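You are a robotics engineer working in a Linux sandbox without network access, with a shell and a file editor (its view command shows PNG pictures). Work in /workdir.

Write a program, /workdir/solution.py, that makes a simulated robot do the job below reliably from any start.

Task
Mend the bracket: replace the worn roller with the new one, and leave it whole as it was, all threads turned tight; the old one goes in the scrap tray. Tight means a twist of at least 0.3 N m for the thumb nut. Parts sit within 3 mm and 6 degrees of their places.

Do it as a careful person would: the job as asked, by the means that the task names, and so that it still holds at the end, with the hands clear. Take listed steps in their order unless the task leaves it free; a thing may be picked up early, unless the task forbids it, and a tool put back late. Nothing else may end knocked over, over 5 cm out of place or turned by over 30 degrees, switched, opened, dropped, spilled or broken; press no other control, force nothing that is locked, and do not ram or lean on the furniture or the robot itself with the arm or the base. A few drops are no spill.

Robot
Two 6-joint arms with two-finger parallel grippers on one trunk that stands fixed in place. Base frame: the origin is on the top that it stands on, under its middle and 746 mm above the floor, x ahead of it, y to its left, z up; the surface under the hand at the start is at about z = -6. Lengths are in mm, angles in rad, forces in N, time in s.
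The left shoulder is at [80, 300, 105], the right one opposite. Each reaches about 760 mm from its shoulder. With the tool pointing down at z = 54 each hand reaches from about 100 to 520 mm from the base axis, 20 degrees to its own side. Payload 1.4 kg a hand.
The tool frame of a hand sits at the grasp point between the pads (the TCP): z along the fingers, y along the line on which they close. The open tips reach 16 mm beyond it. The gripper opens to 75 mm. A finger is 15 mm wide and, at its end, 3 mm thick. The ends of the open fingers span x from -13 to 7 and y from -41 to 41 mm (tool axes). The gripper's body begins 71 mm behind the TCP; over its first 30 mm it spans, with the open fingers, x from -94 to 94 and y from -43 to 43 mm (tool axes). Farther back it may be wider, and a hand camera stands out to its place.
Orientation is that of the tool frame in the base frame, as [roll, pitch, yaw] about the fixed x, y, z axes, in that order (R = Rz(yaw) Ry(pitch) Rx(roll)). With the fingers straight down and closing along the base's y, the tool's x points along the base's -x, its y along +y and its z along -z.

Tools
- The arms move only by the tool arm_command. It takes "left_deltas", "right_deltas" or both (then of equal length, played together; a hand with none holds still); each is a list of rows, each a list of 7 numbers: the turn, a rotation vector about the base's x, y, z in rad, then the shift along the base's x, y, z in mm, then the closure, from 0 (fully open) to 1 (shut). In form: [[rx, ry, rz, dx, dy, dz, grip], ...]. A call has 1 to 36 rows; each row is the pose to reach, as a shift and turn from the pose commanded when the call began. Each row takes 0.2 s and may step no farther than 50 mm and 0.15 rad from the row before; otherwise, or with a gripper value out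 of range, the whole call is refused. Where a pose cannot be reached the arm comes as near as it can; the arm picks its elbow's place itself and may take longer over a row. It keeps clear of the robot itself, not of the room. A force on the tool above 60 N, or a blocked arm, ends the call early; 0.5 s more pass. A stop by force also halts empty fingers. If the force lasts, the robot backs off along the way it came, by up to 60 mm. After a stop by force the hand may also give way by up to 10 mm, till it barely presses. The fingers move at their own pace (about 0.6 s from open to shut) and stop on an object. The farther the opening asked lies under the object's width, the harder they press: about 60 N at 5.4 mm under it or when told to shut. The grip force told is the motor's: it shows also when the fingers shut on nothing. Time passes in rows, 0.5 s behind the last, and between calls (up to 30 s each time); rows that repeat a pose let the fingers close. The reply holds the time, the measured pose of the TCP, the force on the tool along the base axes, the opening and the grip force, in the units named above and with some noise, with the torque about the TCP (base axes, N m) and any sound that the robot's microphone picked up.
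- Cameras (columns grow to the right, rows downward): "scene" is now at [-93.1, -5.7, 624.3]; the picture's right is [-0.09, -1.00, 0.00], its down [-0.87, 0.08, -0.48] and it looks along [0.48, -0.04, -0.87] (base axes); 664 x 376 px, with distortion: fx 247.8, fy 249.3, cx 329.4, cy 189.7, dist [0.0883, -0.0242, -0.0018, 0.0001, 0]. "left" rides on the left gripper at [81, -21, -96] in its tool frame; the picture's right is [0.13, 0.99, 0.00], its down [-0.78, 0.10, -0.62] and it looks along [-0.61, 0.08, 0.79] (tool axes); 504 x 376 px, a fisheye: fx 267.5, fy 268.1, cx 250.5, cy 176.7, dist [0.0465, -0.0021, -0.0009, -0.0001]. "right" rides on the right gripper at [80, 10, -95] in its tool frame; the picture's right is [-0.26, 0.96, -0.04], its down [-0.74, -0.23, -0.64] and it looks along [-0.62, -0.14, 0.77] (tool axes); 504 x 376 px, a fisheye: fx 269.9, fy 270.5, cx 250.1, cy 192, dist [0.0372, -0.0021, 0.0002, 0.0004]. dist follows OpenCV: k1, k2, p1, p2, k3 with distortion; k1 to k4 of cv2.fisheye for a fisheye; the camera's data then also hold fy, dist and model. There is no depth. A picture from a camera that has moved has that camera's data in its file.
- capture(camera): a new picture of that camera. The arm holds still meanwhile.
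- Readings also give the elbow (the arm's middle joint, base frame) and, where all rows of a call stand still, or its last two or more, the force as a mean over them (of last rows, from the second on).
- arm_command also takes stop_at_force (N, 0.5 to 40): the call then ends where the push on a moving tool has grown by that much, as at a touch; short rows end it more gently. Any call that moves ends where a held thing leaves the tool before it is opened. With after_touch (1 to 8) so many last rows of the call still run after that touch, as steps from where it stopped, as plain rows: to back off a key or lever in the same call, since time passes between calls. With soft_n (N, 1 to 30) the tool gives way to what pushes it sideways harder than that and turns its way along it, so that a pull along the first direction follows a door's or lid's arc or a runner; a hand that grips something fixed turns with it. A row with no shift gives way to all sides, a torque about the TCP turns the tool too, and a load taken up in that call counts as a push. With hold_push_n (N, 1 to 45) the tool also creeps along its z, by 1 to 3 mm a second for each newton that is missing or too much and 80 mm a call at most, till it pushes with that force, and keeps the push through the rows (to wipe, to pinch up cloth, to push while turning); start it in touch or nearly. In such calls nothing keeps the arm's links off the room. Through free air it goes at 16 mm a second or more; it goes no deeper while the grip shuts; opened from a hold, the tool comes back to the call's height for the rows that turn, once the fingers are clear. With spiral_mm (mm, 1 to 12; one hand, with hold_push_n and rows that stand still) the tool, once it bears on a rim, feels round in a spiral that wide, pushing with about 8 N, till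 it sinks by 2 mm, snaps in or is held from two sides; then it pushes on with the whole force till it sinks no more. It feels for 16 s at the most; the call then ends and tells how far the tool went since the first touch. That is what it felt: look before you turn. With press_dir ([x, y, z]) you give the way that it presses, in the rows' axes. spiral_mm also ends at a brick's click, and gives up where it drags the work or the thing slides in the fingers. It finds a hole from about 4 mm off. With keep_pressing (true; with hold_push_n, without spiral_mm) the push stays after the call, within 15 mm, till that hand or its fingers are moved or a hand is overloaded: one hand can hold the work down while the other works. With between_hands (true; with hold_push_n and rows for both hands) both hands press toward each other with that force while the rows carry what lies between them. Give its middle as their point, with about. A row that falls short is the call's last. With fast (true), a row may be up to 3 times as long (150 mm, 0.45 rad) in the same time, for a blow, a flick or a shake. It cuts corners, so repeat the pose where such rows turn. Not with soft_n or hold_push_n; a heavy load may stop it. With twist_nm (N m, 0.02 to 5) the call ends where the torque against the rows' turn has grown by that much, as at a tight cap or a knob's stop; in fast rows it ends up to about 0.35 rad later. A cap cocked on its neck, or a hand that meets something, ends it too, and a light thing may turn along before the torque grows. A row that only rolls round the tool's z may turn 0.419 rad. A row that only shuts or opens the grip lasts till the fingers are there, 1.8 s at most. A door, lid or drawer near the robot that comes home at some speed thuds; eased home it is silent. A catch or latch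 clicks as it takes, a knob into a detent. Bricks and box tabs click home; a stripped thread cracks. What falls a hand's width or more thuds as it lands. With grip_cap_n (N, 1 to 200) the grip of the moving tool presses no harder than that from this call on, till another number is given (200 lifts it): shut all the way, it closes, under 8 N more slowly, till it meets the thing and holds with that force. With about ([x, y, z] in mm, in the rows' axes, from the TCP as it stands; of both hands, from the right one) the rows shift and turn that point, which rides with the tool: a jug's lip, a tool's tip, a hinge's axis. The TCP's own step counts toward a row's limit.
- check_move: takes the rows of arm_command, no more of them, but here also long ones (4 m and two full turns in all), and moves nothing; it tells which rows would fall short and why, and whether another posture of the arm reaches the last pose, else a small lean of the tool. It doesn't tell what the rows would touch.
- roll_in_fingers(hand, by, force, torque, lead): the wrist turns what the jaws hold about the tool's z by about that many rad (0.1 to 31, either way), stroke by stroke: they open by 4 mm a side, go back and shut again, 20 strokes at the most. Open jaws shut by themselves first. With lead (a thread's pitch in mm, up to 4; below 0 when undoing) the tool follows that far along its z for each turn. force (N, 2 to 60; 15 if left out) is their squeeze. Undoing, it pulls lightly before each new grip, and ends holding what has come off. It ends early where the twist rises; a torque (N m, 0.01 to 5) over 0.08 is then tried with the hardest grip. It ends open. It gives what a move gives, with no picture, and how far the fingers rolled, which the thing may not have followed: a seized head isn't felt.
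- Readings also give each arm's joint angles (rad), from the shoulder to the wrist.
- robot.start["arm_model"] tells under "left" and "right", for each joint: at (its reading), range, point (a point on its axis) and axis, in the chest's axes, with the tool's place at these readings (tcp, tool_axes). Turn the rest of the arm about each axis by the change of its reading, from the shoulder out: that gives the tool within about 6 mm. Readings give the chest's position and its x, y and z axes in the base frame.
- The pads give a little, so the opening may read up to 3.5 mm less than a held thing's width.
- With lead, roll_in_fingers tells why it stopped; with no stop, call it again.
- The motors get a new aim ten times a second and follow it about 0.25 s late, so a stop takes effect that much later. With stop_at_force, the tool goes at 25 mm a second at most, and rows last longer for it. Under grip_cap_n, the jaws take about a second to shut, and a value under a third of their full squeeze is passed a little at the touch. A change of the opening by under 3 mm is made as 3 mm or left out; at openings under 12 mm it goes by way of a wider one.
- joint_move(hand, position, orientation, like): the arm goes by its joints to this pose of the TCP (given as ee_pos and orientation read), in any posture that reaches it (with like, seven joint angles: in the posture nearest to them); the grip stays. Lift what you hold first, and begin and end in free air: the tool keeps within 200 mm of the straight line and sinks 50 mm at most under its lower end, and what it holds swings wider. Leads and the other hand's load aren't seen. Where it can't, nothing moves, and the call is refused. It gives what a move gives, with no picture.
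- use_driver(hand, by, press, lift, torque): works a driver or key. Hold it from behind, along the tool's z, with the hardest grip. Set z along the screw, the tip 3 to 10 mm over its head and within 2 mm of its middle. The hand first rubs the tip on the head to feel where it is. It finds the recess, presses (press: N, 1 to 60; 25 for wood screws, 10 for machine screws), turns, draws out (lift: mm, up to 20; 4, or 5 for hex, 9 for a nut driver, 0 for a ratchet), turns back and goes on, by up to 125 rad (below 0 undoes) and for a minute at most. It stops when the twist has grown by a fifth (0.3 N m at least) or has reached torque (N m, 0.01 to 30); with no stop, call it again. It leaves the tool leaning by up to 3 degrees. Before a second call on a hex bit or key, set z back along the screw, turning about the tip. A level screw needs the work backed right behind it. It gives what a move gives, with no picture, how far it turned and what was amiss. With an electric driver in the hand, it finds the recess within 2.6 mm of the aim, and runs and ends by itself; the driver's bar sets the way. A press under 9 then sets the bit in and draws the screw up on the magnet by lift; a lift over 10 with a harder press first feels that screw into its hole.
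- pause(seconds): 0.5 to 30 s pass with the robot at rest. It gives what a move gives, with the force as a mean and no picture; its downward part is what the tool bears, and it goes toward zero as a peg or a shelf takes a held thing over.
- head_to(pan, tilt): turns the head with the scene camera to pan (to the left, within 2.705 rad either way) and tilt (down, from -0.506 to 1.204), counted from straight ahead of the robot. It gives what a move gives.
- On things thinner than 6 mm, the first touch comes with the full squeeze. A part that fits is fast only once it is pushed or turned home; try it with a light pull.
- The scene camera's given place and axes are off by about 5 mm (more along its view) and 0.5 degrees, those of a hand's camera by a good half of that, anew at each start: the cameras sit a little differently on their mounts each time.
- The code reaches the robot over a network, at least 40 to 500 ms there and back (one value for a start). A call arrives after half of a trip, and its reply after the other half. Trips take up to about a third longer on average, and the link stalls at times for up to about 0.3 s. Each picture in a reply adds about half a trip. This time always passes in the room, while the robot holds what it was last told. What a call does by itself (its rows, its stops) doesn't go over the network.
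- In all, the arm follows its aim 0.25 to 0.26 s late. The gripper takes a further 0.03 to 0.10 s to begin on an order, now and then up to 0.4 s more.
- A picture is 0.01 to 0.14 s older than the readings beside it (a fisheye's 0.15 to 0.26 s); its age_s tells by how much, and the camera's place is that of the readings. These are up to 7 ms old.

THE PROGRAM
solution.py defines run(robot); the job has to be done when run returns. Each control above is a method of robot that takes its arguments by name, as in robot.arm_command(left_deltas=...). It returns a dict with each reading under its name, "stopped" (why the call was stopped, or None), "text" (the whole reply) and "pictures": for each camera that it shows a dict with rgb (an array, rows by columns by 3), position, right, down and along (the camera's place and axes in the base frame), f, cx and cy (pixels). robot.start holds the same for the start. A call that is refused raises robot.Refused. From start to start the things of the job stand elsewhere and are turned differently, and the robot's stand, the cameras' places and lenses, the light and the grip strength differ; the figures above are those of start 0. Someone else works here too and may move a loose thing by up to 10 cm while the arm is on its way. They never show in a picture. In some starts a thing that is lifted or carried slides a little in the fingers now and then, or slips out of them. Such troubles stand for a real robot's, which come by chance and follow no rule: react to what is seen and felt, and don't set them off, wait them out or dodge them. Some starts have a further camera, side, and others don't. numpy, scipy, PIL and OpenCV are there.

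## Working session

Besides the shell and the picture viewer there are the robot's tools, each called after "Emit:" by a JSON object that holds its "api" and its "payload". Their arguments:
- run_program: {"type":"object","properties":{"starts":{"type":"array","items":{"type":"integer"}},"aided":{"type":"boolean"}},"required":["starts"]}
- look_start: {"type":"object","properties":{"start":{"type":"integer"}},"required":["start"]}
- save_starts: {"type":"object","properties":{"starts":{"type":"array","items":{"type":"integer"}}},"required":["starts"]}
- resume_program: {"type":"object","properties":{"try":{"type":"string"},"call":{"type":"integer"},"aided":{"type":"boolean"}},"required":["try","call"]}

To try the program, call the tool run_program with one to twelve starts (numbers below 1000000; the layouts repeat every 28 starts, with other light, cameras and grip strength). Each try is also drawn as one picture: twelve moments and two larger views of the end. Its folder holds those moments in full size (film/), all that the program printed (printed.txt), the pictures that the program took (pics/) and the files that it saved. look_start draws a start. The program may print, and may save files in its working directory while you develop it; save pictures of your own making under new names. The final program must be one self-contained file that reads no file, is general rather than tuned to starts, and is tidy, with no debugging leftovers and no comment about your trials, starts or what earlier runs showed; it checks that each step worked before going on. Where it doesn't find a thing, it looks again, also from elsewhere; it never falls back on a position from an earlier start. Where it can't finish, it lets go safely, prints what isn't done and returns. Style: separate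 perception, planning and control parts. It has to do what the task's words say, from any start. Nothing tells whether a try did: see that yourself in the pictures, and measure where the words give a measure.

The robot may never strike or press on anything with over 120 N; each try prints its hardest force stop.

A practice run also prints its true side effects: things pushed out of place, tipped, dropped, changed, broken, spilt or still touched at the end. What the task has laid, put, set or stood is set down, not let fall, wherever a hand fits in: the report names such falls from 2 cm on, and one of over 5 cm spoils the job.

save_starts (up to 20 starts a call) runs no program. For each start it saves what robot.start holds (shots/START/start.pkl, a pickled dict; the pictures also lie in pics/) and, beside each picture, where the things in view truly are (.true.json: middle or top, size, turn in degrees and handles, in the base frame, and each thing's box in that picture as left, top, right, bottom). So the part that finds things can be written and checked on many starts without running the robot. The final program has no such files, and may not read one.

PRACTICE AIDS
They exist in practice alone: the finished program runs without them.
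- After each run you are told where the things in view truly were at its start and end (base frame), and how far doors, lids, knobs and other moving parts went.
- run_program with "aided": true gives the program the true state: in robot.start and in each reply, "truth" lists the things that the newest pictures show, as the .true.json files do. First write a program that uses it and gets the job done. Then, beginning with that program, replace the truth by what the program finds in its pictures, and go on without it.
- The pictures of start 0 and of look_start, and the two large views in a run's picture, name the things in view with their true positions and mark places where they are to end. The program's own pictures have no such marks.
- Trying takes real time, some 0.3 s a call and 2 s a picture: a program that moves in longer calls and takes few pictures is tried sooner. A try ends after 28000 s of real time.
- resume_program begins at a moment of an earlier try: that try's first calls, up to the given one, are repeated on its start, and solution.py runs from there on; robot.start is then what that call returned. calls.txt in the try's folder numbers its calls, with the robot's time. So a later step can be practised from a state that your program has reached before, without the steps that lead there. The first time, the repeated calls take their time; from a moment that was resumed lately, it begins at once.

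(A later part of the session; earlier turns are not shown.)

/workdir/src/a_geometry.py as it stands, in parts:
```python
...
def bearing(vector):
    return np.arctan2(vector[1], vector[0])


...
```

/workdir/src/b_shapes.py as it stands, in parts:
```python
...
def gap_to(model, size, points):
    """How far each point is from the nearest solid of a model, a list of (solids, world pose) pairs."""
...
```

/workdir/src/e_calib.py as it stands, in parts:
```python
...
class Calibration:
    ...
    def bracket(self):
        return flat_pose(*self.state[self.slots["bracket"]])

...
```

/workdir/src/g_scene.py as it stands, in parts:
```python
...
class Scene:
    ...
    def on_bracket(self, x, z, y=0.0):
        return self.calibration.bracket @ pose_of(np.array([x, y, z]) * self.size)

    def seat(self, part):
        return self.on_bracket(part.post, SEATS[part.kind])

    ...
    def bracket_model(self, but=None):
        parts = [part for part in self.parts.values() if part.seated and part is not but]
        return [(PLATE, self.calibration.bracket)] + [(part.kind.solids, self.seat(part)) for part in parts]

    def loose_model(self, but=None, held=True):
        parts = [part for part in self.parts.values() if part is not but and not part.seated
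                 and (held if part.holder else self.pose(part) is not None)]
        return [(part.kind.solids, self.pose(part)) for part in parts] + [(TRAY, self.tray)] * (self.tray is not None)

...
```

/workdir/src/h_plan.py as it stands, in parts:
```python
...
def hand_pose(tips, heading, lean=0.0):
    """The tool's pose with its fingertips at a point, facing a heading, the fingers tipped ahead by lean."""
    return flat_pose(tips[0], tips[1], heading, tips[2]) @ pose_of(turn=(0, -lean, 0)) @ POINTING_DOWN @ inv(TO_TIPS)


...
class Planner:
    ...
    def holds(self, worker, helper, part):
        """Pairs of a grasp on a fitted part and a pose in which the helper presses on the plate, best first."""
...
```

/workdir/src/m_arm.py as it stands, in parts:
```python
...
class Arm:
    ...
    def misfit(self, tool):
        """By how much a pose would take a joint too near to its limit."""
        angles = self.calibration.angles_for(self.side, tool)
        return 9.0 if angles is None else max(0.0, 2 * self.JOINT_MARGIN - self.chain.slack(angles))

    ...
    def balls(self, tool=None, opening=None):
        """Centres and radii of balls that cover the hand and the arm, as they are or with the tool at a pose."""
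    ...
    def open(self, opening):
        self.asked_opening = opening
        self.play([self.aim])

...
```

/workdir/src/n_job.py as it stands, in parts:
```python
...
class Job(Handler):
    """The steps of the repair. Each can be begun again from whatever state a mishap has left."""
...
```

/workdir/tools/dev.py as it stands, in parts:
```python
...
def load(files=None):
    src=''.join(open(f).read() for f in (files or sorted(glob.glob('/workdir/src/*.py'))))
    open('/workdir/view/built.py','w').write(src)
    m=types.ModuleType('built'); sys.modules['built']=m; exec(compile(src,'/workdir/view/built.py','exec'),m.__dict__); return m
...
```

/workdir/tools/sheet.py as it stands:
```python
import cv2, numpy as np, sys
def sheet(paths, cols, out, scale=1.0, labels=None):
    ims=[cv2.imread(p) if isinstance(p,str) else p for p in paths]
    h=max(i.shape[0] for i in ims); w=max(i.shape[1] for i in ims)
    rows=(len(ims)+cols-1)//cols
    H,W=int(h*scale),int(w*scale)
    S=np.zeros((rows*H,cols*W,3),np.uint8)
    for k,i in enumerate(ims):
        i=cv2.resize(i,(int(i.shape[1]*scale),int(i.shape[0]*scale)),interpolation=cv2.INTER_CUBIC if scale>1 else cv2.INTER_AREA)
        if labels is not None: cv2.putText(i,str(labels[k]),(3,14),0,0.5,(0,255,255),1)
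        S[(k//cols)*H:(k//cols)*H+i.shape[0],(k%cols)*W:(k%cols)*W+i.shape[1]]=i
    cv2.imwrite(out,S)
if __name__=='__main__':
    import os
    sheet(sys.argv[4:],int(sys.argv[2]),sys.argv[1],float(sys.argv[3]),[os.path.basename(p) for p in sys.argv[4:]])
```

```bash
cd /workdir; cat src/d_photo.py src/e_calib.py
```

```text
# ======================================================================================
# Perception: pictures
# ======================================================================================

class Lens:
    """Maps between points in a camera's frame and its pixels."""

    def __init__(self, picture):
        self.focal = np.array([picture["f"], picture.get("fy", picture["f"])], float)
        self.centre = np.array([picture["cx"], picture["cy"]], float)
        self.fisheye = picture.get("model") == "fisheye"
        self.k = np.r_[picture.get("dist", []), np.zeros(5)][:5]

    def _bend(self, angle):
        return 1 + angle ** 2 * np.polyval(self.k[3::-1], angle ** 2)

    def project(self, points):
        if self.fisheye:
            off = np.hypot(points[..., 0], points[..., 1]) + 1e-9
            angle = np.arctan2(off, points[..., 2])
            flat = points[..., :2] * (angle * self._bend(np.minimum(angle, 1.3)) / off)[..., None]
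        else:
            k1, k2, p1, p2, k3 = self.k
            x, y = np.moveaxis(points[..., :2] / np.maximum(points[..., 2:], 1.0), -1, 0)
            r2 = np.minimum(x * x + y * y, 2.6)
            gain = 1 + r2 * (k1 + r2 * (k2 + r2 * k3)) + 2 * (p1 * y + p2 * x).clip(-0.1, 0.1)
            flat = np.stack([x * gain + p2 * r2, y * gain + p1 * r2], -1)
        return flat * self.focal + self.centre

    def rays(self, pixels):
        flat = (np.asarray(pixels, float) - self.centre) / self.focal
        if self.fisheye:
            angle = off = norm(flat, axis=-1, keepdims=True) + 1e-9
            for _ in range(8):
                angle = off / self._bend(angle)
            return np.concatenate([flat * np.sin(angle) / off, np.cos(angle)], -1)
        rays = np.concatenate([flat, np.ones_like(flat[..., :1])], -1)
        for _ in range(12):
            rays[..., :2] -= 0.8 * (self.project(rays) - pixels) / self.focal
        return rays / norm(rays, axis=-1, keepdims=True)


def stated_pose(picture):
    pose = pose_of(picture["position"])
    axes = np.array([picture["right"], picture["down"], picture["along"]]).T
    pose[:3, :3] = Rotation.from_matrix(axes).as_matrix()
    return pose


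class Match:
    """How a model lies on a picture: its offset from the guess, how firmly, and how well."""

    def __init__(self, offset, information, pull, fitting):
        self.offset, self.information, self.pull = offset, information, pull
        self.count = len(fitting)
        self.quality = fitting.sum() / max(self.count, 12)


class Photo:
    """A picture and the pose of its camera."""

    def __init__(self, picture, camera):
        self.lens, self.camera = Lens(picture), camera
        self.rgb = cv2.GaussianBlur(np.asarray(picture["rgb"], np.float32), (0, 0), 0.5)
        self.blocked = np.ones(self.rgb.shape[:2], np.uint8)
        self.blocked[5:-5, 5:-5] = 0

    def pixels(self, points):
        return self.lens.project(apply(inv(self.camera), points))

    def on_level(self, pixels, height):
        """Where the rays through these pixels cross a level plane."""
        rays = self.lens.rays(pixels) @ self.camera[:3, :3].T
        return self.camera[:3, 3] + rays * (height - self.camera[2, 3]) / np.minimum(rays[..., 2:], -1e-3)

    def block(self, corners, margin=4):
        """Leaves out what a convex piece of the robot covers."""
        share = np.linspace(0, 1, 5)[:, None, None, None]
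        points = (corners[:, None] * share + corners[None] * (1 - share)).reshape(-1, 3)
        hull = cv2.convexHull(self.pixels(points).clip(-3000, 3000).round().astype(np.int32))
        cv2.fillConvexPoly(self.blocked, hull, 1)
        cv2.polylines(self.blocked, [hull], True, 1, 2 * margin)

    def block_balls(self, centres, radii):
        local = apply(inv(self.camera), centres)
        depths = norm(local, axis=1) if self.lens.fisheye else local[:, 2]
        for point, radius, depth in zip(local, radii, depths):
            if point[2] > 0.3 * norm(point):
                centre = tuple(int(c) for c in self.lens.project(point))
                cv2.circle(self.blocked, centre, int(self.lens.focal[0] * radius / depth) + 1, 1, -1)

    @staticmethod
    def pick(image, pixels):
        column, row = np.moveaxis(pixels.round().astype(int), -1, 0)
        return image[row.clip(0, image.shape[0] - 1), column.clip(0, image.shape[1] - 1)]

    def shows(self, points):
        return self.pick(self.blocked, self.pixels(points)) == 0

    def unhidden(self, points, model, size, owners=None, margin=0.8):
        """Which of the points neither the robot nor a solid of the model hides."""
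        clear, number = self.shows(points), 0
        for solids, pose in model:
            back = inv(pose)
            eye = apply(back, self.camera[:3, 3]) / size
            local = apply(back, points) / size
            for solid in solids:
                asked = clear if owners is None else clear & (owners != number)
                if not solid.is_mark:
                    clear[np.flatnonzero(asked)[solid.hides(eye, local[asked], margin)]] = False
                number += 1
        return clear

    def edges(self, model, size, others=()):
        """The model's visible edge points, with their outward normals in the picture and tints."""
        columns = []
        for solids, pose in model:
            eye = apply(inv(pose), self.camera[:3, 3]) / size
            for solid in solids:
                points, tangents, outward, seen = solid.outline(eye)
                seen = seen & (solid.tint is not None)
                tint = EITHER if solid.tint is None else solid.tint
                columns.append((apply(pose, points[seen] * size), tangents[seen] @ pose[:3, :3].T,
                                outward[seen] @ pose[:3, :3].T, np.tile(tint, (seen.sum(), 1)),
                                np.full(seen.sum(), len(columns))))
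        points, tangents, outward, tints, owners = (np.concatenate(c) for c in zip(*columns))
        keep = self.unhidden(points, list(model) + list(others), size, owners)
        points, pixels = points[keep], self.pixels(points[keep])
        normals = self.normals(points, tangents[keep])
        sense = (normals * (self.pixels(points + 0.1 * outward[keep]) - pixels)).sum(1)
        return points, normals * np.sign(sense)[:, None], tints[keep]

    def normals(self, points, tangents):
        way = self.pixels(points + 0.1 * tangents) - self.pixels(points)
        return way[:, ::-1] * [1, -1] / (norm(way, axis=1, keepdims=True) + 1e-12)

    @staticmethod
    def contrast(change, tints):
        return np.where(tints.any(-1), (change * tints).sum(-1), norm(change, axis=-1))

    def snap(self, pixels, normals, tints, reach):
        """The likeliest edge along each normal, and a weight from 0 to 1 for it."""
        steps = np.arange(-reach - 1.5, reach + 1.6, 0.5)
        profile = 0
        for side in (-1, 0, 1):
            line = (pixels + side * normals[:, ::-1] * [1, -1])[:, None] + normals[:, None] * steps[:, None]
            profile = profile + cv2.remap(self.rgb, line.astype(np.float32), None, cv2.INTER_CUBIC,
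                                          borderMode=cv2.BORDER_REPLICATE) / 3
        response = self.contrast((profile[:, :-4] - profile[:, 4:]) / 2, tints[:, None])
        before, peak, after, steps = response[:, :-2], response[:, 1:-1], response[:, 2:], steps[3:-3]
        merit = np.sqrt(np.abs(peak)) * np.exp(-(steps / reach) ** 2)
        merit *= (peak >= before) & (peak > after) & (peak > 3.5)
        best = np.arange(len(pixels)), merit.argmax(1)
        found = merit[best] > 0
        between = 0.25 * (before - after)[best] / np.minimum((before - 2 * peak + after)[best], -1e-6)
        shift = (steps[best[1]] + between) * found
        return pixels + normals * shift[:, None], np.minimum(peak[best] / 12, 1) * found

    def slopes(self, points, frame):
        """How the points' pixels move with the six small motions of the frame."""
        return jacobian(lambda six: self.pixels(apply(frame @ nudge(six) @ inv(frame), points)), np.zeros(6))

    def guesses(self, edges_at, frame, doubt, count):
        """A few offsets within the doubt at which the edges lie on the picture's gradients."""
        rows, columns = np.gradient(cv2.GaussianBlur(self.rgb, (0, 0), 2.0), axis=(0, 1))
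        gradient = np.stack([columns, rows], -1) * (self.blocked == 0)[..., None, None]
        points, normals, tints = edges_at(np.eye(4))
        random = np.random.default_rng(0)
        some = random.permutation(len(points))[:160]
        local, normals, tints = apply(inv(frame), points[some]), normals[some], tints[some]
        root = np.linalg.cholesky(doubt)
        best = np.zeros((1, 6))
        for width, many in ((1.2, 3000), (0.3, 1200), (0.1, 800)):
            offsets = np.vstack([best, best[np.arange(many) % len(best)]
                                 + random.normal(0, width, (many, 6)) @ root.T])
            turned = Rotation.from_rotvec(offsets[:, 3:]).as_matrix() @ local.T
            pixels = self.pixels(apply(frame, turned.transpose(0, 2, 1) + offsets[:, None, :3]))
            change = -(self.pick(gradient, pixels) * normals[:, None].astype(np.float32)).sum(-1)
            order = np.argsort(-self.contrast(change, tints).clip(-3, 8).sum(1))[:20]
            best, pixels = offsets[order], pixels[order]
        kept = [0]
        for k in range(1, len(best)):
            if min(np.abs(pixels[k] - pixels[j]).mean() for j in kept) > 2:
                kept.append(k)
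        return list(best[kept[:count]])

    def refine(self, edges_at, frame, doubt, offset, reaches):
        prior = inv(doubt)
        for reach in reaches:
            moved = frame @ nudge(offset)
            points, normals, tints = edges_at(moved @ inv(frame))
            if len(points) < 6:
                return Match(offset, np.zeros((6, 6)), np.zeros(6), np.zeros(len(points)))
            pixels = self.pixels(points)
            found, trust = self.snap(pixels, normals, tints, reach)
            slopes = (self.slopes(points, moved) * normals[..., None]).sum(1)
            wanted = ((found - pixels) * normals).sum(1) + slopes @ offset
            variance = 0.15 + 0.001 * len(points)  # neighbouring edge points share their errors
            for width in (0.6, 0.4, 0.3, 0.3, 0.3):
                miss = wanted - slopes @ offset
                weighted = slopes.T * trust / (1 + (miss / (width * reach)) ** 2) ** 1.5 / variance
                offset = np.linalg.solve(weighted @ slopes + prior, weighted @ wanted)
        return Match(offset, weighted @ slopes, weighted @ wanted, np.sqrt(trust) * (np.abs(miss) < 1.0))

    def match_edges(self, edges_at, frame, doubt, good):
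        """Fits edges whose frame is uncertain by the covariance doubt; searches if the fit is not good."""
        best = self.refine(edges_at, frame, doubt, np.zeros(6), (5, 3, 2, 2))
        if best.quality < good and len(edges_at(np.eye(4))[0]) >= 6:
            for offset in self.guesses(edges_at, frame, doubt, 3):
                other = self.refine(edges_at, frame, doubt, offset, (6, 4, 3, 2, 2))
                best = max(best, other, key=lambda match: match.quality)
        return best

    def match(self, model, size, doubt, others=(), good=1.0):
        """Fits a model, moved as one piece about the frame of its first member."""
        def edges_at(motion):
            return self.edges([(solids, motion @ pose) for solids, pose in model], size, others)
        return self.match_edges(edges_at, model[0][1], doubt, good)


# ======================================================================================
# Perception: the hand in its own camera
# ======================================================================================

TIP = 16.0
FULL_OPENING = 75.0
# Cross sections of a finger in the tool frame: rear and front x, inner and outer y from its pad, z.
FINGER = np.array([(-7.0, 6.06, -0.09, 2.76, 15.95), (-30.1, 5.93, 1.11, 7.6, -10.77),
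                   (-59.7, 6.13, 2.65, 21.65, -45.0), (-76.0, 6.2, 3.0, 29.0, -62.0), (-80.0, 6.2, 3.0, 29.0, -75.0)])
PALM = np.array([(x, y, z) for x in (-90, 8) for y in (-70, 70) for z in (-68, -130)], float)


def hand_pieces(opening):
    """The corners of convex pieces that cover the gripper, in the tool frame."""
    return [PALM] + [np.array([(x, side * (opening / 2 + y), cut[4]) for cut in cuts for x in cut[:2] for y in cut[2:4]])
                     for side in (1, -1) for cuts in (FINGER[:2], FINGER[1:])]


def finger_outline(opening):
    """Points and tangents on the outline that the open fingers show to their camera."""
    points, tangents = [], []
    for side in (1, -1):
        def corner(cut, x, y):
            return np.array([FINGER[cut, x], side * (opening / 2 + FINGER[cut, y]), FINGER[cut, 4]])
        rear = corner(0, 0, 2)
        chain = [rear + 0.8 * (corner(2, 0, 2) - rear), rear, corner(0, 1, 2), corner(0, 1, 3),
                 corner(1, 1, 3), corner(2, 1, 3)]
        for start, end, count in zip(chain, chain[1:], (24, 4, 1, 12, 20)):
            points += [start + (end - start) * (k + 1) / (count + 1) for k in range(count)]
            tangents += [side * (end - start) / norm(end - start)] * count
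    return np.array(points), np.array(tangents)


def find_mount(picture, stated, opening):
    """The camera's true pose in the tool frame, from the fingers' outline, and the fit's quality."""
    photo = Photo(picture, stated)
    points, tangents = finger_outline(opening)

    def edges_at(motion):
        moved = apply(motion, points)
        return moved, photo.normals(moved, tangents @ motion[:3, :3].T), np.tile(DARK, (len(points), 1))
    match = photo.match_edges(edges_at, stated, spread(2.5, 2.5, 4, 0.004, 0.004, 0.004), 1.1)
    return stated @ inv(nudge(match.offset)), match.quality


# ======================================================================================
# Perception: where the hands truly are
# ======================================================================================

JOINTS = [0, 1, 3, 4, 5, 6]  # the readings list a fixed joint among the six that move
TABLE_UNDER_BASE = 4.0


class Chain:
    """The kinematics of one arm as its motors tell them."""

    def __init__(self, start, side):
        model, chest = start["arm_model"][side], np.array(start["chest position"])
        self.rest = np.array(model["at"])[JOINTS]
        self.limits = np.array(model["range"])[JOINTS]
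        self.pivots = np.array(model["point"])[JOINTS] + chest
        axes = np.array(model["axis"])[JOINTS]
        self.axes = axes / norm(axes, axis=1, keepdims=True)
        self.rest_tool = pose_of(np.array(model["tcp"]) + chest)
        self.rest_tool[:3, :3] = Rotation.from_matrix(np.array(model["tool_axes"]).T).as_matrix()
        self.foot = self.pivots[0] * [1, 1, 0]

    def forward(self, angles):
        """The tool's pose, and the joints' pivots and axes."""
        motion, pivots, axes = np.eye(4), [], []
        for pivot, axis, turn in zip(self.pivots, self.axes, angles - self.rest):
            pivots.append(motion[:3, :3] @ pivot + motion[:3, 3])
            axes.append(motion[:3, :3] @ axis)
            step = pose_of(turn=axis * turn)
            step[:3, 3] = pivot - step[:3, :3] @ pivot
            motion = motion @ step
        return motion @ self.rest_tool, np.array(pivots), np.array(axes)

    def inverse(self, pose, angles=None):
        """Joint angles for a pose, regardless of their limits; None if it is too far."""
        if angles is None:
            swing = bearing(pose[:3, 3] - self.foot)
            heading = bearing(np.cross(pose[:3, 1], UP))
            angles = self.rest.copy()
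            angles[[0, 5]] = np.array([swing, wrap(heading - swing)]) * np.sign(self.axes[[0, 5], 2])
        for _ in range(40):
            tool, pivots, axes = self.forward(angles)
            turn = cv2.Rodrigues(pose[:3, :3] @ tool[:3, :3].T)[0][:, 0]
            miss = np.r_[pose[:3, 3] - tool[:3, 3], 200 * turn]
            if norm(miss) < 0.01:
                return angles
            slopes = np.hstack([np.cross(axes, tool[:3, 3] - pivots), 200 * axes])
            step = np.linalg.solve(slopes @ slopes.T + 10 * np.eye(6), slopes @ miss)
            angles = angles + step * min(1, 0.4 / np.abs(step).max())
        return None

    def slack(self, angles):
        """How far the nearest joint is from its limit."""
        return np.minimum(angles - self.limits[:, 0], self.limits[:, 1] - angles).min()

    def loads(self, angles):
        """The torque of the arm's own weight on each joint, roughly, in N m."""
        tool, pivots, axes = self.forward(angles)
        centres = np.array([pivots[0], (pivots[1] + pivots[2]) / 2, (pivots[2] + pivots[3]) / 2,
                            pivots[3], pivots[4], pivots[5] + 40 * tool[:3, 2]])
        weights = np.triu(np.tile([0, 12.0, 9.0, 5.0, 4.0, 8.0], (6, 1))) / 1000
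        levers = weights @ centres - weights.sum(1)[:, None] * pivots
        return levers[:, 0] * axes[:, 1] - levers[:, 1] * axes[:, 0]


class Calibration:
    """A Kalman filter over each arm's errors, the size of the things and the bracket's place.

    An arm errs by its joints' zeros, their sag under load, the seat of its base, the seat of its
    camera, and the play in its joints, which is new after each move.
    """

    ARM_DOUBT = dict(zero=[0.01, 0.015, 0.015, 0.04, 0.04, 0.04], sag=[1e-5, 0.001, 0.002, 0.003, 0.003, 1e-5],
                     base=[7, 7, 6, 0.015, 0.015, 0.015], mount=[0.15] * 3 + [0.001] * 3,
                     play=[0.002, 0.0008, 0.001, 0.001, 0.0012, 0.002])
    USUAL_SAG = [0, 0.0006, 0.0015, 0.011, 0.005, 0]

    def __init__(self, start):
        self.chains = {side: Chain(start, side) for side in ("left", "right")}
        self.mounts = {}
        doubts = {(side, name): sigmas for side in self.chains for name, sigmas in self.ARM_DOUBT.items()}
        doubts.update(size=[0.04], bracket=[8, 8, 0.04])
        ends = np.cumsum([len(sigmas) for sigmas in doubts.values()])
        self.slots = {key: np.arange(end - len(doubts[key]), end) for key, end in zip(doubts, ends)}
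        self.state = np.zeros(ends[-1])
        self.doubt = spread(*np.concatenate(list(doubts.values())))
        self.state[self.slots["size"]] = 0.96
        for side in self.chains:
            self.state[self.slots[side, "sag"]] = self.USUAL_SAG
            self.state[self.slots[side, "base"][2]] = TABLE_UNDER_BASE

    @property
    def size(self):
        return self.state[self.slots["size"][0]]

    @property
    def bracket(self):
        return flat_pose(*self.state[self.slots["bracket"]])

    def reset(self, key, values, sigmas):
        slot = self.slots[key]
        self.state[slot] = values
        self.doubt[slot] = self.doubt[:, slot] = 0
        self.doubt[slot, slot] = np.square(sigmas)

    def place_bracket(self, pose):
        self.reset("bracket", [*pose[:2, 3], yaw_of(pose)], [8, 8, 0.04])

    def loosen(self, key, sigmas):
        self.doubt[self.slots[key], self.slots[key]] += np.square(sigmas)

    def arm_moved(self, side):
        self.reset((side, "play"), 0, self.ARM_DOUBT["play"])

    def _errors(self, side, angles, state):
        zero, sag, play = (state[self.slots[side, name]] for name in ("zero", "sag", "play"))
        return zero + play + sag * self.chains[side].loads(angles)

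    def tool(self, side, angles, state=None):
        """The tool's true pose at these joint readings."""
        state = self.state if state is None else state
        bent = angles + self._errors(side, angles, state)
        return nudge(state[self.slots[side, "base"]]) @ self.chains[side].forward(bent)[0]

    def camera(self, side, angles, state=None):
        state = self.state if state is None else state
        return self.tool(side, angles, state) @ nudge(state[self.slots[side, "mount"]]) @ self.mounts[side]

    def angles_for(self, side, tool, near=None):
        """The joint readings at which the tool truly has this pose; None if it is too far."""
        bent = self.chains[side].inverse(inv(nudge(self.state[self.slots[side, "base"]])) @ tool, near)
        if bent is None:
            return None
        angles = bent - self._errors(side, bent, self.state)
        return bent - self._errors(side, angles, self.state)

    def sensitivity(self, side, angles, frame=None):
        """How a frame (by default the bracket's) seems to move in the hand's camera with the state."""
        def seen(state):
            pose = flat_pose(*state[self.slots["bracket"]]) if frame is None else frame
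            pose = inv(self.camera(side, angles, state)) @ pose
            pose[:3, 3] *= self.size / state[self.slots["size"][0]]
            return pose
        back = inv(seen(self.state))
        change = jacobian(lambda state: back @ seen(state), self.state)
        return change[[0, 1, 2, 2, 0, 1], [3, 3, 3, 1, 2, 0]]

    def learn(self, sensitivity, match):
        """Takes in a match of the bracket."""
        shared = self.doubt @ sensitivity.T
        gain = shared @ inv(np.eye(6) + match.information @ sensitivity @ shared)
        self.state = self.state + gain @ match.pull
        self.doubt = self.doubt - gain @ match.information @ shared.T
        self.doubt = (self.doubt + self.doubt.T) / 2
```

```bash
cd /workdir; cat src/f_overhead.py src/g_scene.py; cat tools/rec.py tools/build.sh tools/dev.py
```

```text
# ======================================================================================
# Perception: the table seen from above
# ======================================================================================

CELL = 3.0
GRID = np.stack(np.meshgrid(np.arange(-120, 780, CELL), np.arange(-750, 750, CELL), [0.0], indexing="ij"), -1)[:, :, 0]


def at_cells(chart, points):
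    cells = ((points - GRID[0, 0])[..., :2] / CELL).round().astype(int).clip(0, np.array(chart.shape[:2]) - 1)
    return chart[cells[..., 0], cells[..., 1]]


class Blob:
    """A patch of one colour: how strong it is, its middle, its long side's bearing and its extent."""

    def __init__(self, strength, points):
        middle, extent, degrees = cv2.minAreaRect(points[:, :2].astype(np.float32))
        self.strength, self.middle = strength, np.r_[middle, 0.0]
        self.yaw = np.radians(degrees + 90 * (extent[1] > extent[0]))
        self.width, self.length = np.sort(extent) + CELL


class Overhead:
    """The logarithmic colours of a photo, laid out on a level plane."""

    def __init__(self, photo, level):
        points = GRID + UP * level
        sight = points - photo.camera[:3, 3]
        self.seen = photo.shows(points) & (-sight[..., 2] > 0.36 * norm(sight, axis=-1))
        self.seen &= sight @ photo.camera[:3, 2] > 0.56 * norm(sight, axis=-1)
        rgb = cv2.remap(photo.rgb, photo.pixels(points).astype(np.float32), None, cv2.INTER_LINEAR)
        self.colours = np.log(rgb + 12)

    def smooth(self, chart, width):
        seen = self.seen.astype(np.float32)
        return cv2.GaussianBlur(chart * seen, (0, 0), width / CELL) / (cv2.GaussianBlur(seen, (0, 0), width / CELL) + 1e-6)

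    def plain(self, sample):
        """The cells that form one even surface with most of the sample cells, soft shadows aside."""
        sample = sample & self.seen
        if sample.sum() < 100:
            return np.zeros_like(self.seen)
        change = self.colours - np.median(self.colours[sample], axis=0)
        change = np.array([self.smooth(change[..., k], 2.5) for k in range(3)])
        light = change.mean(0)
        slope = norm(np.gradient(change, CELL, axis=(1, 2)), axis=0).max(0)
        even = self.seen & (norm(change - light, axis=0) < 0.16) & (np.abs(light) < 0.8) & (slope < 0.011)
        labels = ndimage.label(ndimage.binary_opening(even, iterations=2))[0]
        return (labels > 0) & (np.bincount(labels[sample], minlength=labels.max() + 1) > 0.06 * sample.sum())[labels]

    def blobs(self, colour, width, count=5):
        """The patches, of about this width, that stand out most by a colour."""
        signal = self.colours @ np.float32(colour)
        merit = (self.smooth(signal, width / 4) - self.smooth(signal, 1.2 * width)) * self.seen
        signal, found = self.smooth(signal, 2), []
        while len(found) < count and merit.max() > 0.08:
            peak = np.unravel_index(merit.argmax(), merit.shape)
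            distance = norm(GRID - GRID[peak], axis=-1)
            floor = np.median(signal[self.seen & (distance < width / 3)]) - 0.55 * merit[peak]
            labels = ndimage.label(self.seen & ((signal > floor) | (distance < width / 3)) & (distance < 260))[0]
            patch = labels == labels[peak]
            found.append(Blob(merit[peak], GRID[patch]))
            merit[(patch & (distance < 4 * width)) | (distance < width)] = 0
        return found


def bracket_guesses(photo):
    """Poses of the bracket that pairs of nut-like patches suggest."""
    nuts = [blob for blob in Overhead(photo, 106).blobs(NUT.colour, NUT.width, 8) if blob.length < 70]
    return [flat_pose(*(a.middle + b.middle)[:2] / 2, bearing(b.middle - a.middle))
            for a in nuts for b in nuts if abs(norm(b.middle - a.middle) - 1.92 * POST_X) < 25]


def find_tray(photo):
    """The pose of the scrap tray, if the photo shows all of it."""
    for blob in Overhead(photo, TRAY_HEIGHT / 2).blobs(RED, 80, 3):
        if 95 < blob.width < 160 and 115 < blob.length < 185 and blob.strength > 0.3:
            return flat_pose(*blob.middle[:2], blob.yaw)
    return None


# ======================================================================================
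# Perception: where the things are
# ======================================================================================

class Part:
    """One part. It is held by an arm, on its post at some rise over its seat, lying at a pose, or lost."""

    def __init__(self, name, kind, post=0.0, rise=0.0):
        self.name, self.kind, self.post, self.rise = name, kind, post, rise
        self.pose = self.holder = self.grip = self.grip_doubt = None
        self.decoys = []

    @property
    def seated(self):
        return self.rise == 0 and not self.holder


class Scene:
    """What is known of the bracket, its parts, the tray and the table, and the looking that updates it."""

    def __init__(self, robot, calibration, arms):
        self.robot, self.calibration, self.arms = robot, calibration, arms
        self.parts = {(kind, post): Part(name, kind, post) for post in (-POST_X, POST_X) for name, kind in (
            ("retaining ring", RING), ("spacer", SPACER), ("bush", BUSH), ("thumb nut", NUT))}
        self.parts[BRACE, 0] = Part("axle brace", BRACE)
        self.parts[IDLER, 0] = Part("idler arm", IDLER)
        self.tray = None
        self.bare = np.zeros(GRID.shape[:2], bool)
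        self.fixed_cameras = [name for name in robot.start["pictures"] if name not in calibration.chains]
        for arm in arms:
            mount, quality = find_mount(robot.start["pictures"][arm.side], arm.stated_mount, arm.opening)
            calibration.mounts[arm.side] = mount if quality > 0.5 else arm.stated_mount

    @property
    def size(self):
        return self.calibration.size

    def on_bracket(self, x, z, y=0.0):
        return self.calibration.bracket @ pose_of(np.array([x, y, z]) * self.size)

    def seat(self, part):
        return self.on_bracket(part.post, SEATS[part.kind])

    def pose(self, part):
        if part.holder:
            return part.holder.tool @ part.grip
        return part.pose if part.rise is None else raised(self.seat(part), part.rise)

    def bracket_model(self, but=None):
        parts = [part for part in self.parts.values() if part.seated and part is not but]
        return [(PLATE, self.calibration.bracket)] + [(part.kind.solids, self.seat(part)) for part in parts]

    def loose_model(self, but=None, held=True):
        parts = [part for part in self.parts.values() if part is not but and not part.seated
                 and (held if part.holder else self.pose(part) is not None)]
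        return [(part.kind.solids, self.pose(part)) for part in parts] + [(TRAY, self.tray)] * (self.tray is not None)

    def over_plate(self, point):
        return (np.abs(apply(inv(self.calibration.bracket), point)[:2]) < PLATE[0].core * self.size).all()

    def photo(self, arm, picture=None):
        picture = picture or arm.picture()
        photo = Photo(picture, self.calibration.camera(arm.side, arm.angles))
        for corners in hand_pieces(arm.opening):
            photo.block(apply(arm.tool, corners), 3)
        for other in self.arms:
            if other is not arm:
                photo.block_balls(*other.balls())
        return photo

    def fixed_photos(self, pictures=None):
        for name in self.fixed_cameras:
            picture = (pictures or self.robot.capture(camera=name)["pictures"])[name]
            photo = Photo(picture, raised(stated_pose(picture), TABLE_UNDER_BASE))
            for arm in self.arms:
                photo.block_balls(*arm.balls())
            yield photo

    def find_bracket(self, photo):
        """Looks for the whole bracket anywhere in a photo."""
        best, found = 0.62, None
        for guess in bracket_guesses(photo):
            self.calibration.place_bracket(guess)
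            match = photo.match(self.bracket_model(), self.size, spread(5, 5, 15, 0.01, 0.01, 0.03), good=0.7)
            if match.quality > best and match.count > 150:
                pose = guess @ nudge(match.offset)
                best, found = match.quality, flat_pose(*photo.on_level(photo.pixels(pose[:3, 3]), 0)[:2], yaw_of(pose))
        if found is not None:
            self.calibration.place_bracket(found)
        return found is not None

    def look_at_bracket(self, arm, shifts=(1, 10, 50)):
        """Corrects the calibration by a picture of the bracket, which may have shifted. None if it isn't seen."""
        calibration, picture = self.calibration, arm.picture()
        photo = self.photo(arm, picture)
        sensitivity = calibration.sensitivity(arm.side, arm.angles)
        for shift in shifts:
            doubt = sensitivity @ calibration.doubt @ sensitivity.T + spread(shift, shift, 0, 0, 0, shift / 200)
            match = photo.match(self.bracket_model(), self.size, doubt, self.loose_model(), good=0.75)
            if match.count > 60 and match.quality > 0.6:
                calibration.loosen("bracket", [shift, shift, shift / 200])
                calibration.learn(sensitivity, match)
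                return self.photo(arm, picture)
        return None

    def name_rollers(self, photos):
        """Tells the worn roller from the sound one, whose tyre is blue, and adds them and the new one."""
        blueness = {}
        for post in (-POST_X, POST_X):
            middle, samples = self.on_bracket(post, SEATS[ROLLER] + ROLLER.height / 2)[:3, 3], []
            for photo in photos:
                ways = [along(bearing(photo.camera[:3, 3] - middle) + a) for a in np.linspace(-0.9, 0.9, 15)]
                points = middle + np.array(ways) * self.size * ROLLER.width / 2
                points = points[photo.unhidden(points, self.bracket_model(), self.size)]
                samples += list(np.log(photo.pick(photo.rgb, photo.pixels(points)) + 12) @ BLUE)
            blueness[post] = np.median(samples) if samples else np.nan
        if not abs(blueness[POST_X] - blueness[-POST_X]) > 0.3:
            raise Trouble("the worn roller can't be told from the sound one")
        post = min(blueness, key=blueness.get)
        self.parts[ROLLER, -post] = Part("sound roller", ROLLER, -post)
        self.parts[ROLLER, post] = Part("new roller", ROLLER, post, rise=None)
        self.parts[WORN_ROLLER, post] = Part("worn roller", WORN_ROLLER, post)
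        return post

    def chart_table(self, photo):
        """Adds the bare table top that a photo shows to the chart, and returns that share."""
        beside = (np.abs(apply(inv(self.calibration.bracket), GRID)[..., :2]) - PLATE[0].core).max(-1)
        bare = Overhead(photo, 0).plain((self.bare | (beside < 80)) & (beside > 10))
        self.bare |= bare & (beside > 0)
        return bare

    def spot(self, part, photo):
        """Looks for a loose part in a photo, first where it lay last, and notes its pose."""
        kind, others = part.kind, self.bracket_model() + self.loose_model(but=part)

        def fit(guess, sideways, height, turn):
            doubt = spread(sideways, sideways, height, 0.002, 0.002, 1e-4 if kind.is_round else turn)
            match = photo.match([(kind.solids, guess)], self.size, doubt, others, good=0.85)
            pose = guess @ nudge(match.offset)
            return match.quality * (match.count > 0.9 * kind.width), flat_pose(*pose[:2, 3], yaw_of(pose), pose[2, 3])

        fits = [(0, None)] if part.pose is None else [fit(part.pose, 4, 0.5, 0.03)]
        if fits[0][0] < 0.72:
            for blob in Overhead(photo, kind.height / 2).blobs(kind.colour, kind.width):
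                pixel = photo.pixels(blob.middle + UP * kind.height / 2)
                level = PLATE_TOP * self.size * self.over_plate(photo.on_level(pixel, PLATE_TOP + kind.height / 2))
                middle = photo.on_level(pixel, level + kind.height / 2)
                if photo.unhidden(middle[None], others, self.size)[0] and \
                        all(norm(middle - decoy) > 25 for decoy in part.decoys):
                    for yaw in blob.yaw + np.array([0] if kind.is_round else [0, np.pi]):
                        guess = flat_pose(*middle[:2], yaw, level) @ flat_pose(*-kind.solids[0].at * self.size)
                        fits.append(fit(guess, 5 if kind.is_round else 12, 1, 0.08))
        quality, pose = max(fits, key=lambda pair: pair[0])
        if quality > 0.65:
            part.pose = pose
        return quality > 0.65

    def spot_tray(self, photo):
        tray = find_tray(photo)
        self.tray = self.tray if tray is None else tray
        return tray is not None

    def gauge(self, part, photo):
        """Measures how a held part sits in the fingers. Tells whether it was seen there."""
        model = [([solid.untinted() for solid in part.kind.solids], self.pose(part))]
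        loose = spread(3, 0.5, 3, 0.01, 0.04, 1e-4 if part.kind.is_round else 0.015)
        match = photo.match(model, self.size, loose, good=0.85)
        if match.quality < 0.55:
            return False
        scatter = part.grip_doubt + inv(match.information + inv(loose))
        has_slid = match.offset @ np.linalg.solve(scatter, match.offset) > 12
        part.grip_doubt = inv(match.information + inv(loose if has_slid else part.grip_doubt))
        part.grip = part.grip @ nudge(part.grip_doubt @ match.pull)
        return True

    def height_over_seat(self, part, photo, guess=0.0):
        """How far a part that is on its post stands above its seat; None if it isn't seen there."""
        model = [(part.kind.solids, raised(self.seat(part), guess))]
        others = self.bracket_model(but=part)
        match = photo.match(model, self.size, spread(0.4, 0.4, 4, 0.005, 0.005, 0.005), others)
        return guess + match.offset[2] if match.quality > 0.55 else None




# ---- development only: records every call, traces, checkpoints
import pickle as _pickle, time as _time, traceback as _tb, sys as _sys
class _Rec:
    def __init__(s,robot): s._r=robot; s.start=robot.start; s.Refused=robot.Refused; s.log=[]; s.truth=robot.start.get('truth'); s.n=0; s.views=[]; s.t=0
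    def __getattr__(s,name):
        def call(**kw):
            t=_time.time(); s.n+=1; r=getattr(s._r,name)(**kw); q=dict(r); s.truth=r.get('truth',s.truth); s.t=r.get('time',s.t)
            q['pictures']={k:{**p,'rgb':cv2.imencode('.png',p['rgb'])[1]} for k,p in r.get('pictures',{}).items()}
            for p in r.get('pictures',{}).values(): p['n']=s.n
            s.log.append((name,kw,q,_time.time()-t,s.n))
            ex=[l[:230] for l in r['text'].split('\n') if not l.startswith(('left_','right_','time','chest','head','taken','stops so far','every row is in')) and 'joints allow' not in l]
            if ex: print('   #',s.n,name,ex)
            return r
        return call
_G=globals(); _J=[None]; _R=[None]
class _P(_pickle.Pickler):
    def persistent_id(s,o):
        if isinstance(o,_Rec): return 'robot'
        if isinstance(o,(Kind,type)):
            for k,v in _G.items():
                if v is o and (isinstance(o,Kind) or o.__module__==Kind.__module__): return k
class _U(_pickle.Unpickler):
    def persistent_load(s,k): return _R[0] if k=='robot' else _G[k]
def _st(a):
    sc=_J[0].scene; B=inv(sc.calibration.bracket); T=B@a.tool; e=six_of(inv(a.goal@TO_TIPS)@a.tool@TO_TIPS)*[1,1,1,1e3,1e3,1e3]
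    t=f"{a.side[0]} tips {(tips_of(T)/sc.size).round(1)} err {e.round(1)} F {a.force} Tz {a.torque[2]} o {a.opening}"
    if a.load: P=B@sc.pose(a.load); t+=f" part {(apply(P,[(x*sc.size,0,0) for x in a.load.kind.holes])/sc.size).round(1).ravel()}"
    return t
def _trace(cls,name,after):
    f=getattr(cls,name)
    def g(*a,**k):
        r=f(*a,**k); t=after(r,*a,**k)
        if t: print(f' {_R[0].n} {name}',t)
        return r
    setattr(cls,name,g)
def _caller():
    f=_sys._getframe(); out=[]
    while f and len(out)<3:
        if f.f_code.co_name not in('g','<lambda>','_caller','follow','<genexpr>'): out.append(f.f_code.co_name)
        f=f.f_back
    return '<'.join(out)
_pi=Photo.__init__
def _init(s,picture,camera): _pi(s,picture,camera); s.n=picture.get('n',0)
Photo.__init__=_init
def _m(m,ph,model,size,doubt,others=(),good=1):
    mo=model[0][1]@nudge(m.offset)@inv(model[0][1])
    _R[0].views.append(dict(n=ph.n,tag=_caller(),camera=ph.camera,pose=mo@model[0][1],size=size,pts=ph.edges([(q,mo@p) for q,p in model],size,others)[0],blocked=np.packbits(ph.blocked)))
    return f"[{_caller()}] n={m.count} q={m.quality:.2f} {(m.offset*[1,1,1,57,57,57]).round(1)}"
_trace(Photo,'match',_m)
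_trace(Arm,'play',lambda r,a,*x,**k:f'[{_caller()}] '+_st(a))
_trace(Scene,'gauge',lambda r,s,part,ph:f'{r} '+_st(part.holder))
_trace(Scene,'spot',lambda r,s,part,ph,**k:f'{part.name} {r} '+(str(part.pose[:3,3].round(1)) if r else ''))
_at=Job.attempt; _K=[-1]
def _attempt(s,words,action):
    _J[0]=s; R=_R[0]
    if _K[0]<RESUME[1] if RESUME else False: _K[0]+=1; return True
    if STOP is not None and _K[0]>=STOP: raise SystemExit
    print(f'== step {_K[0]} {words} call {R.n} t {R.t} size {s.scene.size:.4f} bracket',s.scene.calibration.state[-3:]*[1,1,57.3]); _P(open(f'state{_K[0]}.pkl','wb')).dump((R.n,R.start,s.__dict__)); _K[0]+=1
    return _at(s,words,action)
Job.attempt=_attempt
_ji=Job.__init__
def _jinit(s,robot):
    if not RESUME: return _ji(s,robot)
    robot.n,robot.start,d=_U(open(f'/workdir/runs/{RESUME[0]}/state{RESUME[1]}.pkl','rb')).load(); _ji(s,robot); s.__dict__.update(d)
Job.__init__=_jinit
_run=run
def run(robot):
    np.set_printoptions(precision=2,suppress=True,linewidth=250)
    R=_R[0]=_Rec(robot); t=_time.time(); out=_sys.stdout; _sys.stdout=open('trace.txt','w',buffering=1)
    try: _run(R)
    except SystemExit: pass
    except Exception: print('CRASH',_tb.format_exc().replace('\n','\nCRASH '))
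    finally:
        _sys.stdout=out; L=open('trace.txt').read().split('\n')
        print('\n'.join(l[:200] for l in L if l and not l.startswith((' ','==')))[-900:]); print([l[:60] for l in L if l.startswith('==')][-1:])
        _pickle.dump((R.start,R.log),open('log.pkl','wb')); _pickle.dump(R.views,open('views.pkl','wb')); print('real',round(_time.time()-t),'cpu',round(_time.process_time()))
#!/bin/bash
# build.sh [run step [stop]] [extra files via EXTRA]
cd /workdir
{ cat src/*.py; echo; if [ -n "$1" -a "$1" != "-" ]; then echo "RESUME=('$1',$2)"; else echo RESUME=None; fi; echo "STOP=${3:-None}"; cat $EXTRA tools/rec.py; } > solution.py
python -m py_compile solution.py && { [ -n "$1" -a "$1" != "-" ] && grep "== step $2 " runs/$1/trace.txt; true; }
import sys,glob,types,pickle,numpy as np,cv2
sys.path.insert(0,'/workdir/tools')
from sheet import sheet
np.set_printoptions(precision=2,suppress=True,linewidth=200)
def load(files=None):
    src=''.join(open(f).read() for f in (files or sorted(glob.glob('/workdir/src/*.py'))))
    open('/workdir/view/built.py','w').write(src)
    m=types.ModuleType('built'); sys.modules['built']=m; exec(compile(src,'/workdir/view/built.py','exec'),m.__dict__); return m
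def draw(photo,pts=None,z=2,rot=True,col=(0,255,0),im=None):
    if im is None: im=cv2.resize(photo.rgb.clip(0,255).astype(np.uint8)[:,:,::-1],None,fx=z,fy=z,interpolation=cv2.INTER_CUBIC)
    if pts is not None and len(pts):
        for u in photo.pixels(pts): cv2.circle(im,tuple(np.round(((u+0.5)*z-0.5)*8).astype(int)),7,col,-1,cv2.LINE_AA,3)
    return cv2.rotate(im,cv2.ROTATE_180) if rot else im
```

```bash
cd /workdir; cat >> tools/dev.py <<'EOF'
class FakeRobot:
    class Refused(Exception): pass
    def check_move(s,**k): return {'text':'every row is in reach'}
def state(m,run,k):
    R=FakeRobot()
    class U(pickle.Unpickler):
        def persistent_load(s,key): return R if key=='robot' else m.__dict__[key]
    n,start,d=U(open(f'/workdir/runs/{run}/state{k}.pkl','rb')).load()
    R.start=start
    j=m.Job.__new__(m.Job); j.__dict__.update(d); return j
EOF
cat > /tmp/t1.py <<'EOF'
import sys; sys.path.insert(0,'/workdir/tools')
from dev import *
import time
m=load()
for run in ('009_start19','009_start0'):
    j=state(m,run,7)
    ring=j.scene.parts[m.RING,j.post]
    print(j.post, j.scene.calibration.bracket[:3,3], j.scene.seat(ring)[:3,3])
    t=time.time()
    print(len(j.planner.holds(j.worker,j.helper,ring)),time.time()-t)
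    scene=j.scene; helper=j.helper
    obstacles = [(m.POSTS, scene.calibration.bracket)] + scene.bracket_model()[1:] + scene.loose_model()
    import itertools
    for x, y, roll, lean in itertools.product((138, 50, 20), (-35, 0, 35), (0,), (0.45, 0.6, 0.75)):
        tips = scene.on_bracket(x * np.sign(ring.post), m.PLATE_TOP + 6 * np.sin(lean), y)[:3, 3]
        tool = m.hand_pose(tips, m.bearing(tips - helper.foot) + roll, lean)
        mf=helper.misfit(tool)
        c=None
        if mf==0:
            centres, radii = helper.balls(tool, m.PRESS_OPENING)
            g=(m.gap_to(obstacles, scene.size, centres) - radii); c=(g.min().round(1),g.argmin())
        print(x,y,roll,lean,round(mf,2),c)
EOF
python /tmp/t1.py
```

```text
-95.0 [ 322.61 -118.9     0.  ] [305.12 -31.15  45.59]
0 1.1546874046325684
138 -35 0 0.45 0.0 (np.float64(11.1), np.int64(40))
138 -35 0 0.6 0.0 (np.float64(15.4), np.int64(32))
138 -35 0 0.75 0.0 (np.float64(19.0), np.int64(16))
138 0 0 0.45 0.0 (np.float64(-1.7), np.int64(33))
138 0 0 0.6 0.0 (np.float64(2.0), np.int64(33))
138 0 0 0.75 0.0 (np.float64(5.8), np.int64(33))
138 35 0 0.45 0.0 (np.float64(10.9), np.int64(33))
138 35 0 0.6 0.0 (np.float64(11.7), np.int64(33))
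138 35 0 0.75 0.0 (np.float64(12.9), np.int64(33))
50 -35 0 0.45 0.0 (np.float64(-3.3), np.int64(15))
50 -35 0 0.6 0.0 (np.float64(0.1), np.int64(15))
50 -35 0 0.75 0.0 (np.float64(-0.6), np.int64(54))
50 0 0 0.45 0.0 (np.float64(-3.7), np.int64(14))
50 0 0 0.6 0.0 (np.float64(-9.9), np.int64(70))
50 0 0 0.75 0.0 (np.float64(-8.6), np.int64(62))
50 35 0 0.45 0.0 (np.float64(1.2), np.int64(13))
50 35 0 0.6 0.0 (np.float64(-9.4), np.int64(13))
50 35 0 0.75 0.0 (np.float64(-12.0), np.int64(13))
20 -35 0 0.45 0.0 (np.float64(6.7), np.int64(15))
20 -35 0 0.6 0.0 (np.float64(-5.1), np.int64(15))
20 -35 0 0.75 0.0 (np.float64(-9.4), np.int64(15))
20 0 0 0.45 0.0 (np.float64(12.0), np.int64(1))
20 0 0 0.6 0.0 (np.float64(-1.4), np.int64(14))
20 0 0 0.75 0.0 (np.float64(-11.9), np.int64(14))
20 35 0 0.45 0.0 (np.float64(-8.2), np.int64(1))
20 35 0 0.6 0.0 (np.float64(0.4), np.int64(1))
20 35 0 0.75 0.0 (np.float64(-4.8), np.int64(14))
-95.0 [ 299.89 -129.57    0.  ] [273.87 -43.59  45.77]
0 1.1378908157348633
138 -35 0 0.45 0.0 (np.float64(9.8), np.int64(40))
138 -35 0 0.6 0.0 (np.float64(13.7), np.int64(32))
138 -35 0 0.75 0.0 (np.float64(17.5), np.int64(32))
138 0 0 0.45 0.0 (np.float64(0.0), np.int64(33))
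138 0 0 0.6 0.0 (np.float64(3.9), np.int64(33))
138 0 0 0.75 0.0 (np.float64(7.4), np.int64(17))
138 35 0 0.45 0.0 (np.float64(9.1), np.int64(65))
138 35 0 0.6 0.0 (np.float64(11.5), np.int64(33))
138 35 0 0.75 0.0 (np.float64(13.5), np.int64(33))
50 -35 0 0.45 0.0 (np.float64(-4.1), np.int64(15))
50 -35 0 0.6 0.0 (np.float64(-6.0), np.int64(15))
50 -35 0 0.75 0.0 (np.float64(-2.9), np.int64(54))
50 0 0 0.45 0.0 (np.float64(-3.7), np.int64(14))
50 0 0 0.6 0.0 (np.float64(-8.3), np.int64(14))
50 0 0 0.75 0.0 (np.float64(-5.6), np.int64(54))
50 35 0 0.45 0.0 (np.float64(-0.1), np.int64(13))
50 35 0 0.6 0.0 (np.float64(-9.8), np.int64(13))
50 35 0 0.75 0.0 (np.float64(-10.2), np.int64(71))
20 -35 0 0.45 0.0 (np.float64(10.1), np.int64(15))
20 -35 0 0.6 0.0 (np.float64(-5.0), np.int64(15))
20 -35 0 0.75 0.0 (np.float64(-17.7), np.int64(15))
20 0 0 0.45 0.0 (np.float64(3.1), np.int64(1))
20 0 0 0.6 0.0 (np.float64(-2.1), np.int64(14))
20 0 0 0.75 0.0 (np.float64(-17.4), np.int64(14))
20 35 0 0.45 0.0 (np.float64(-4.9), np.int64(1))
20 35 0 0.6 0.0 (np.float64(3.3), np.int64(1))
20 35 0 0.75 0.0 (np.float64(-10.7), np.int64(13))
```

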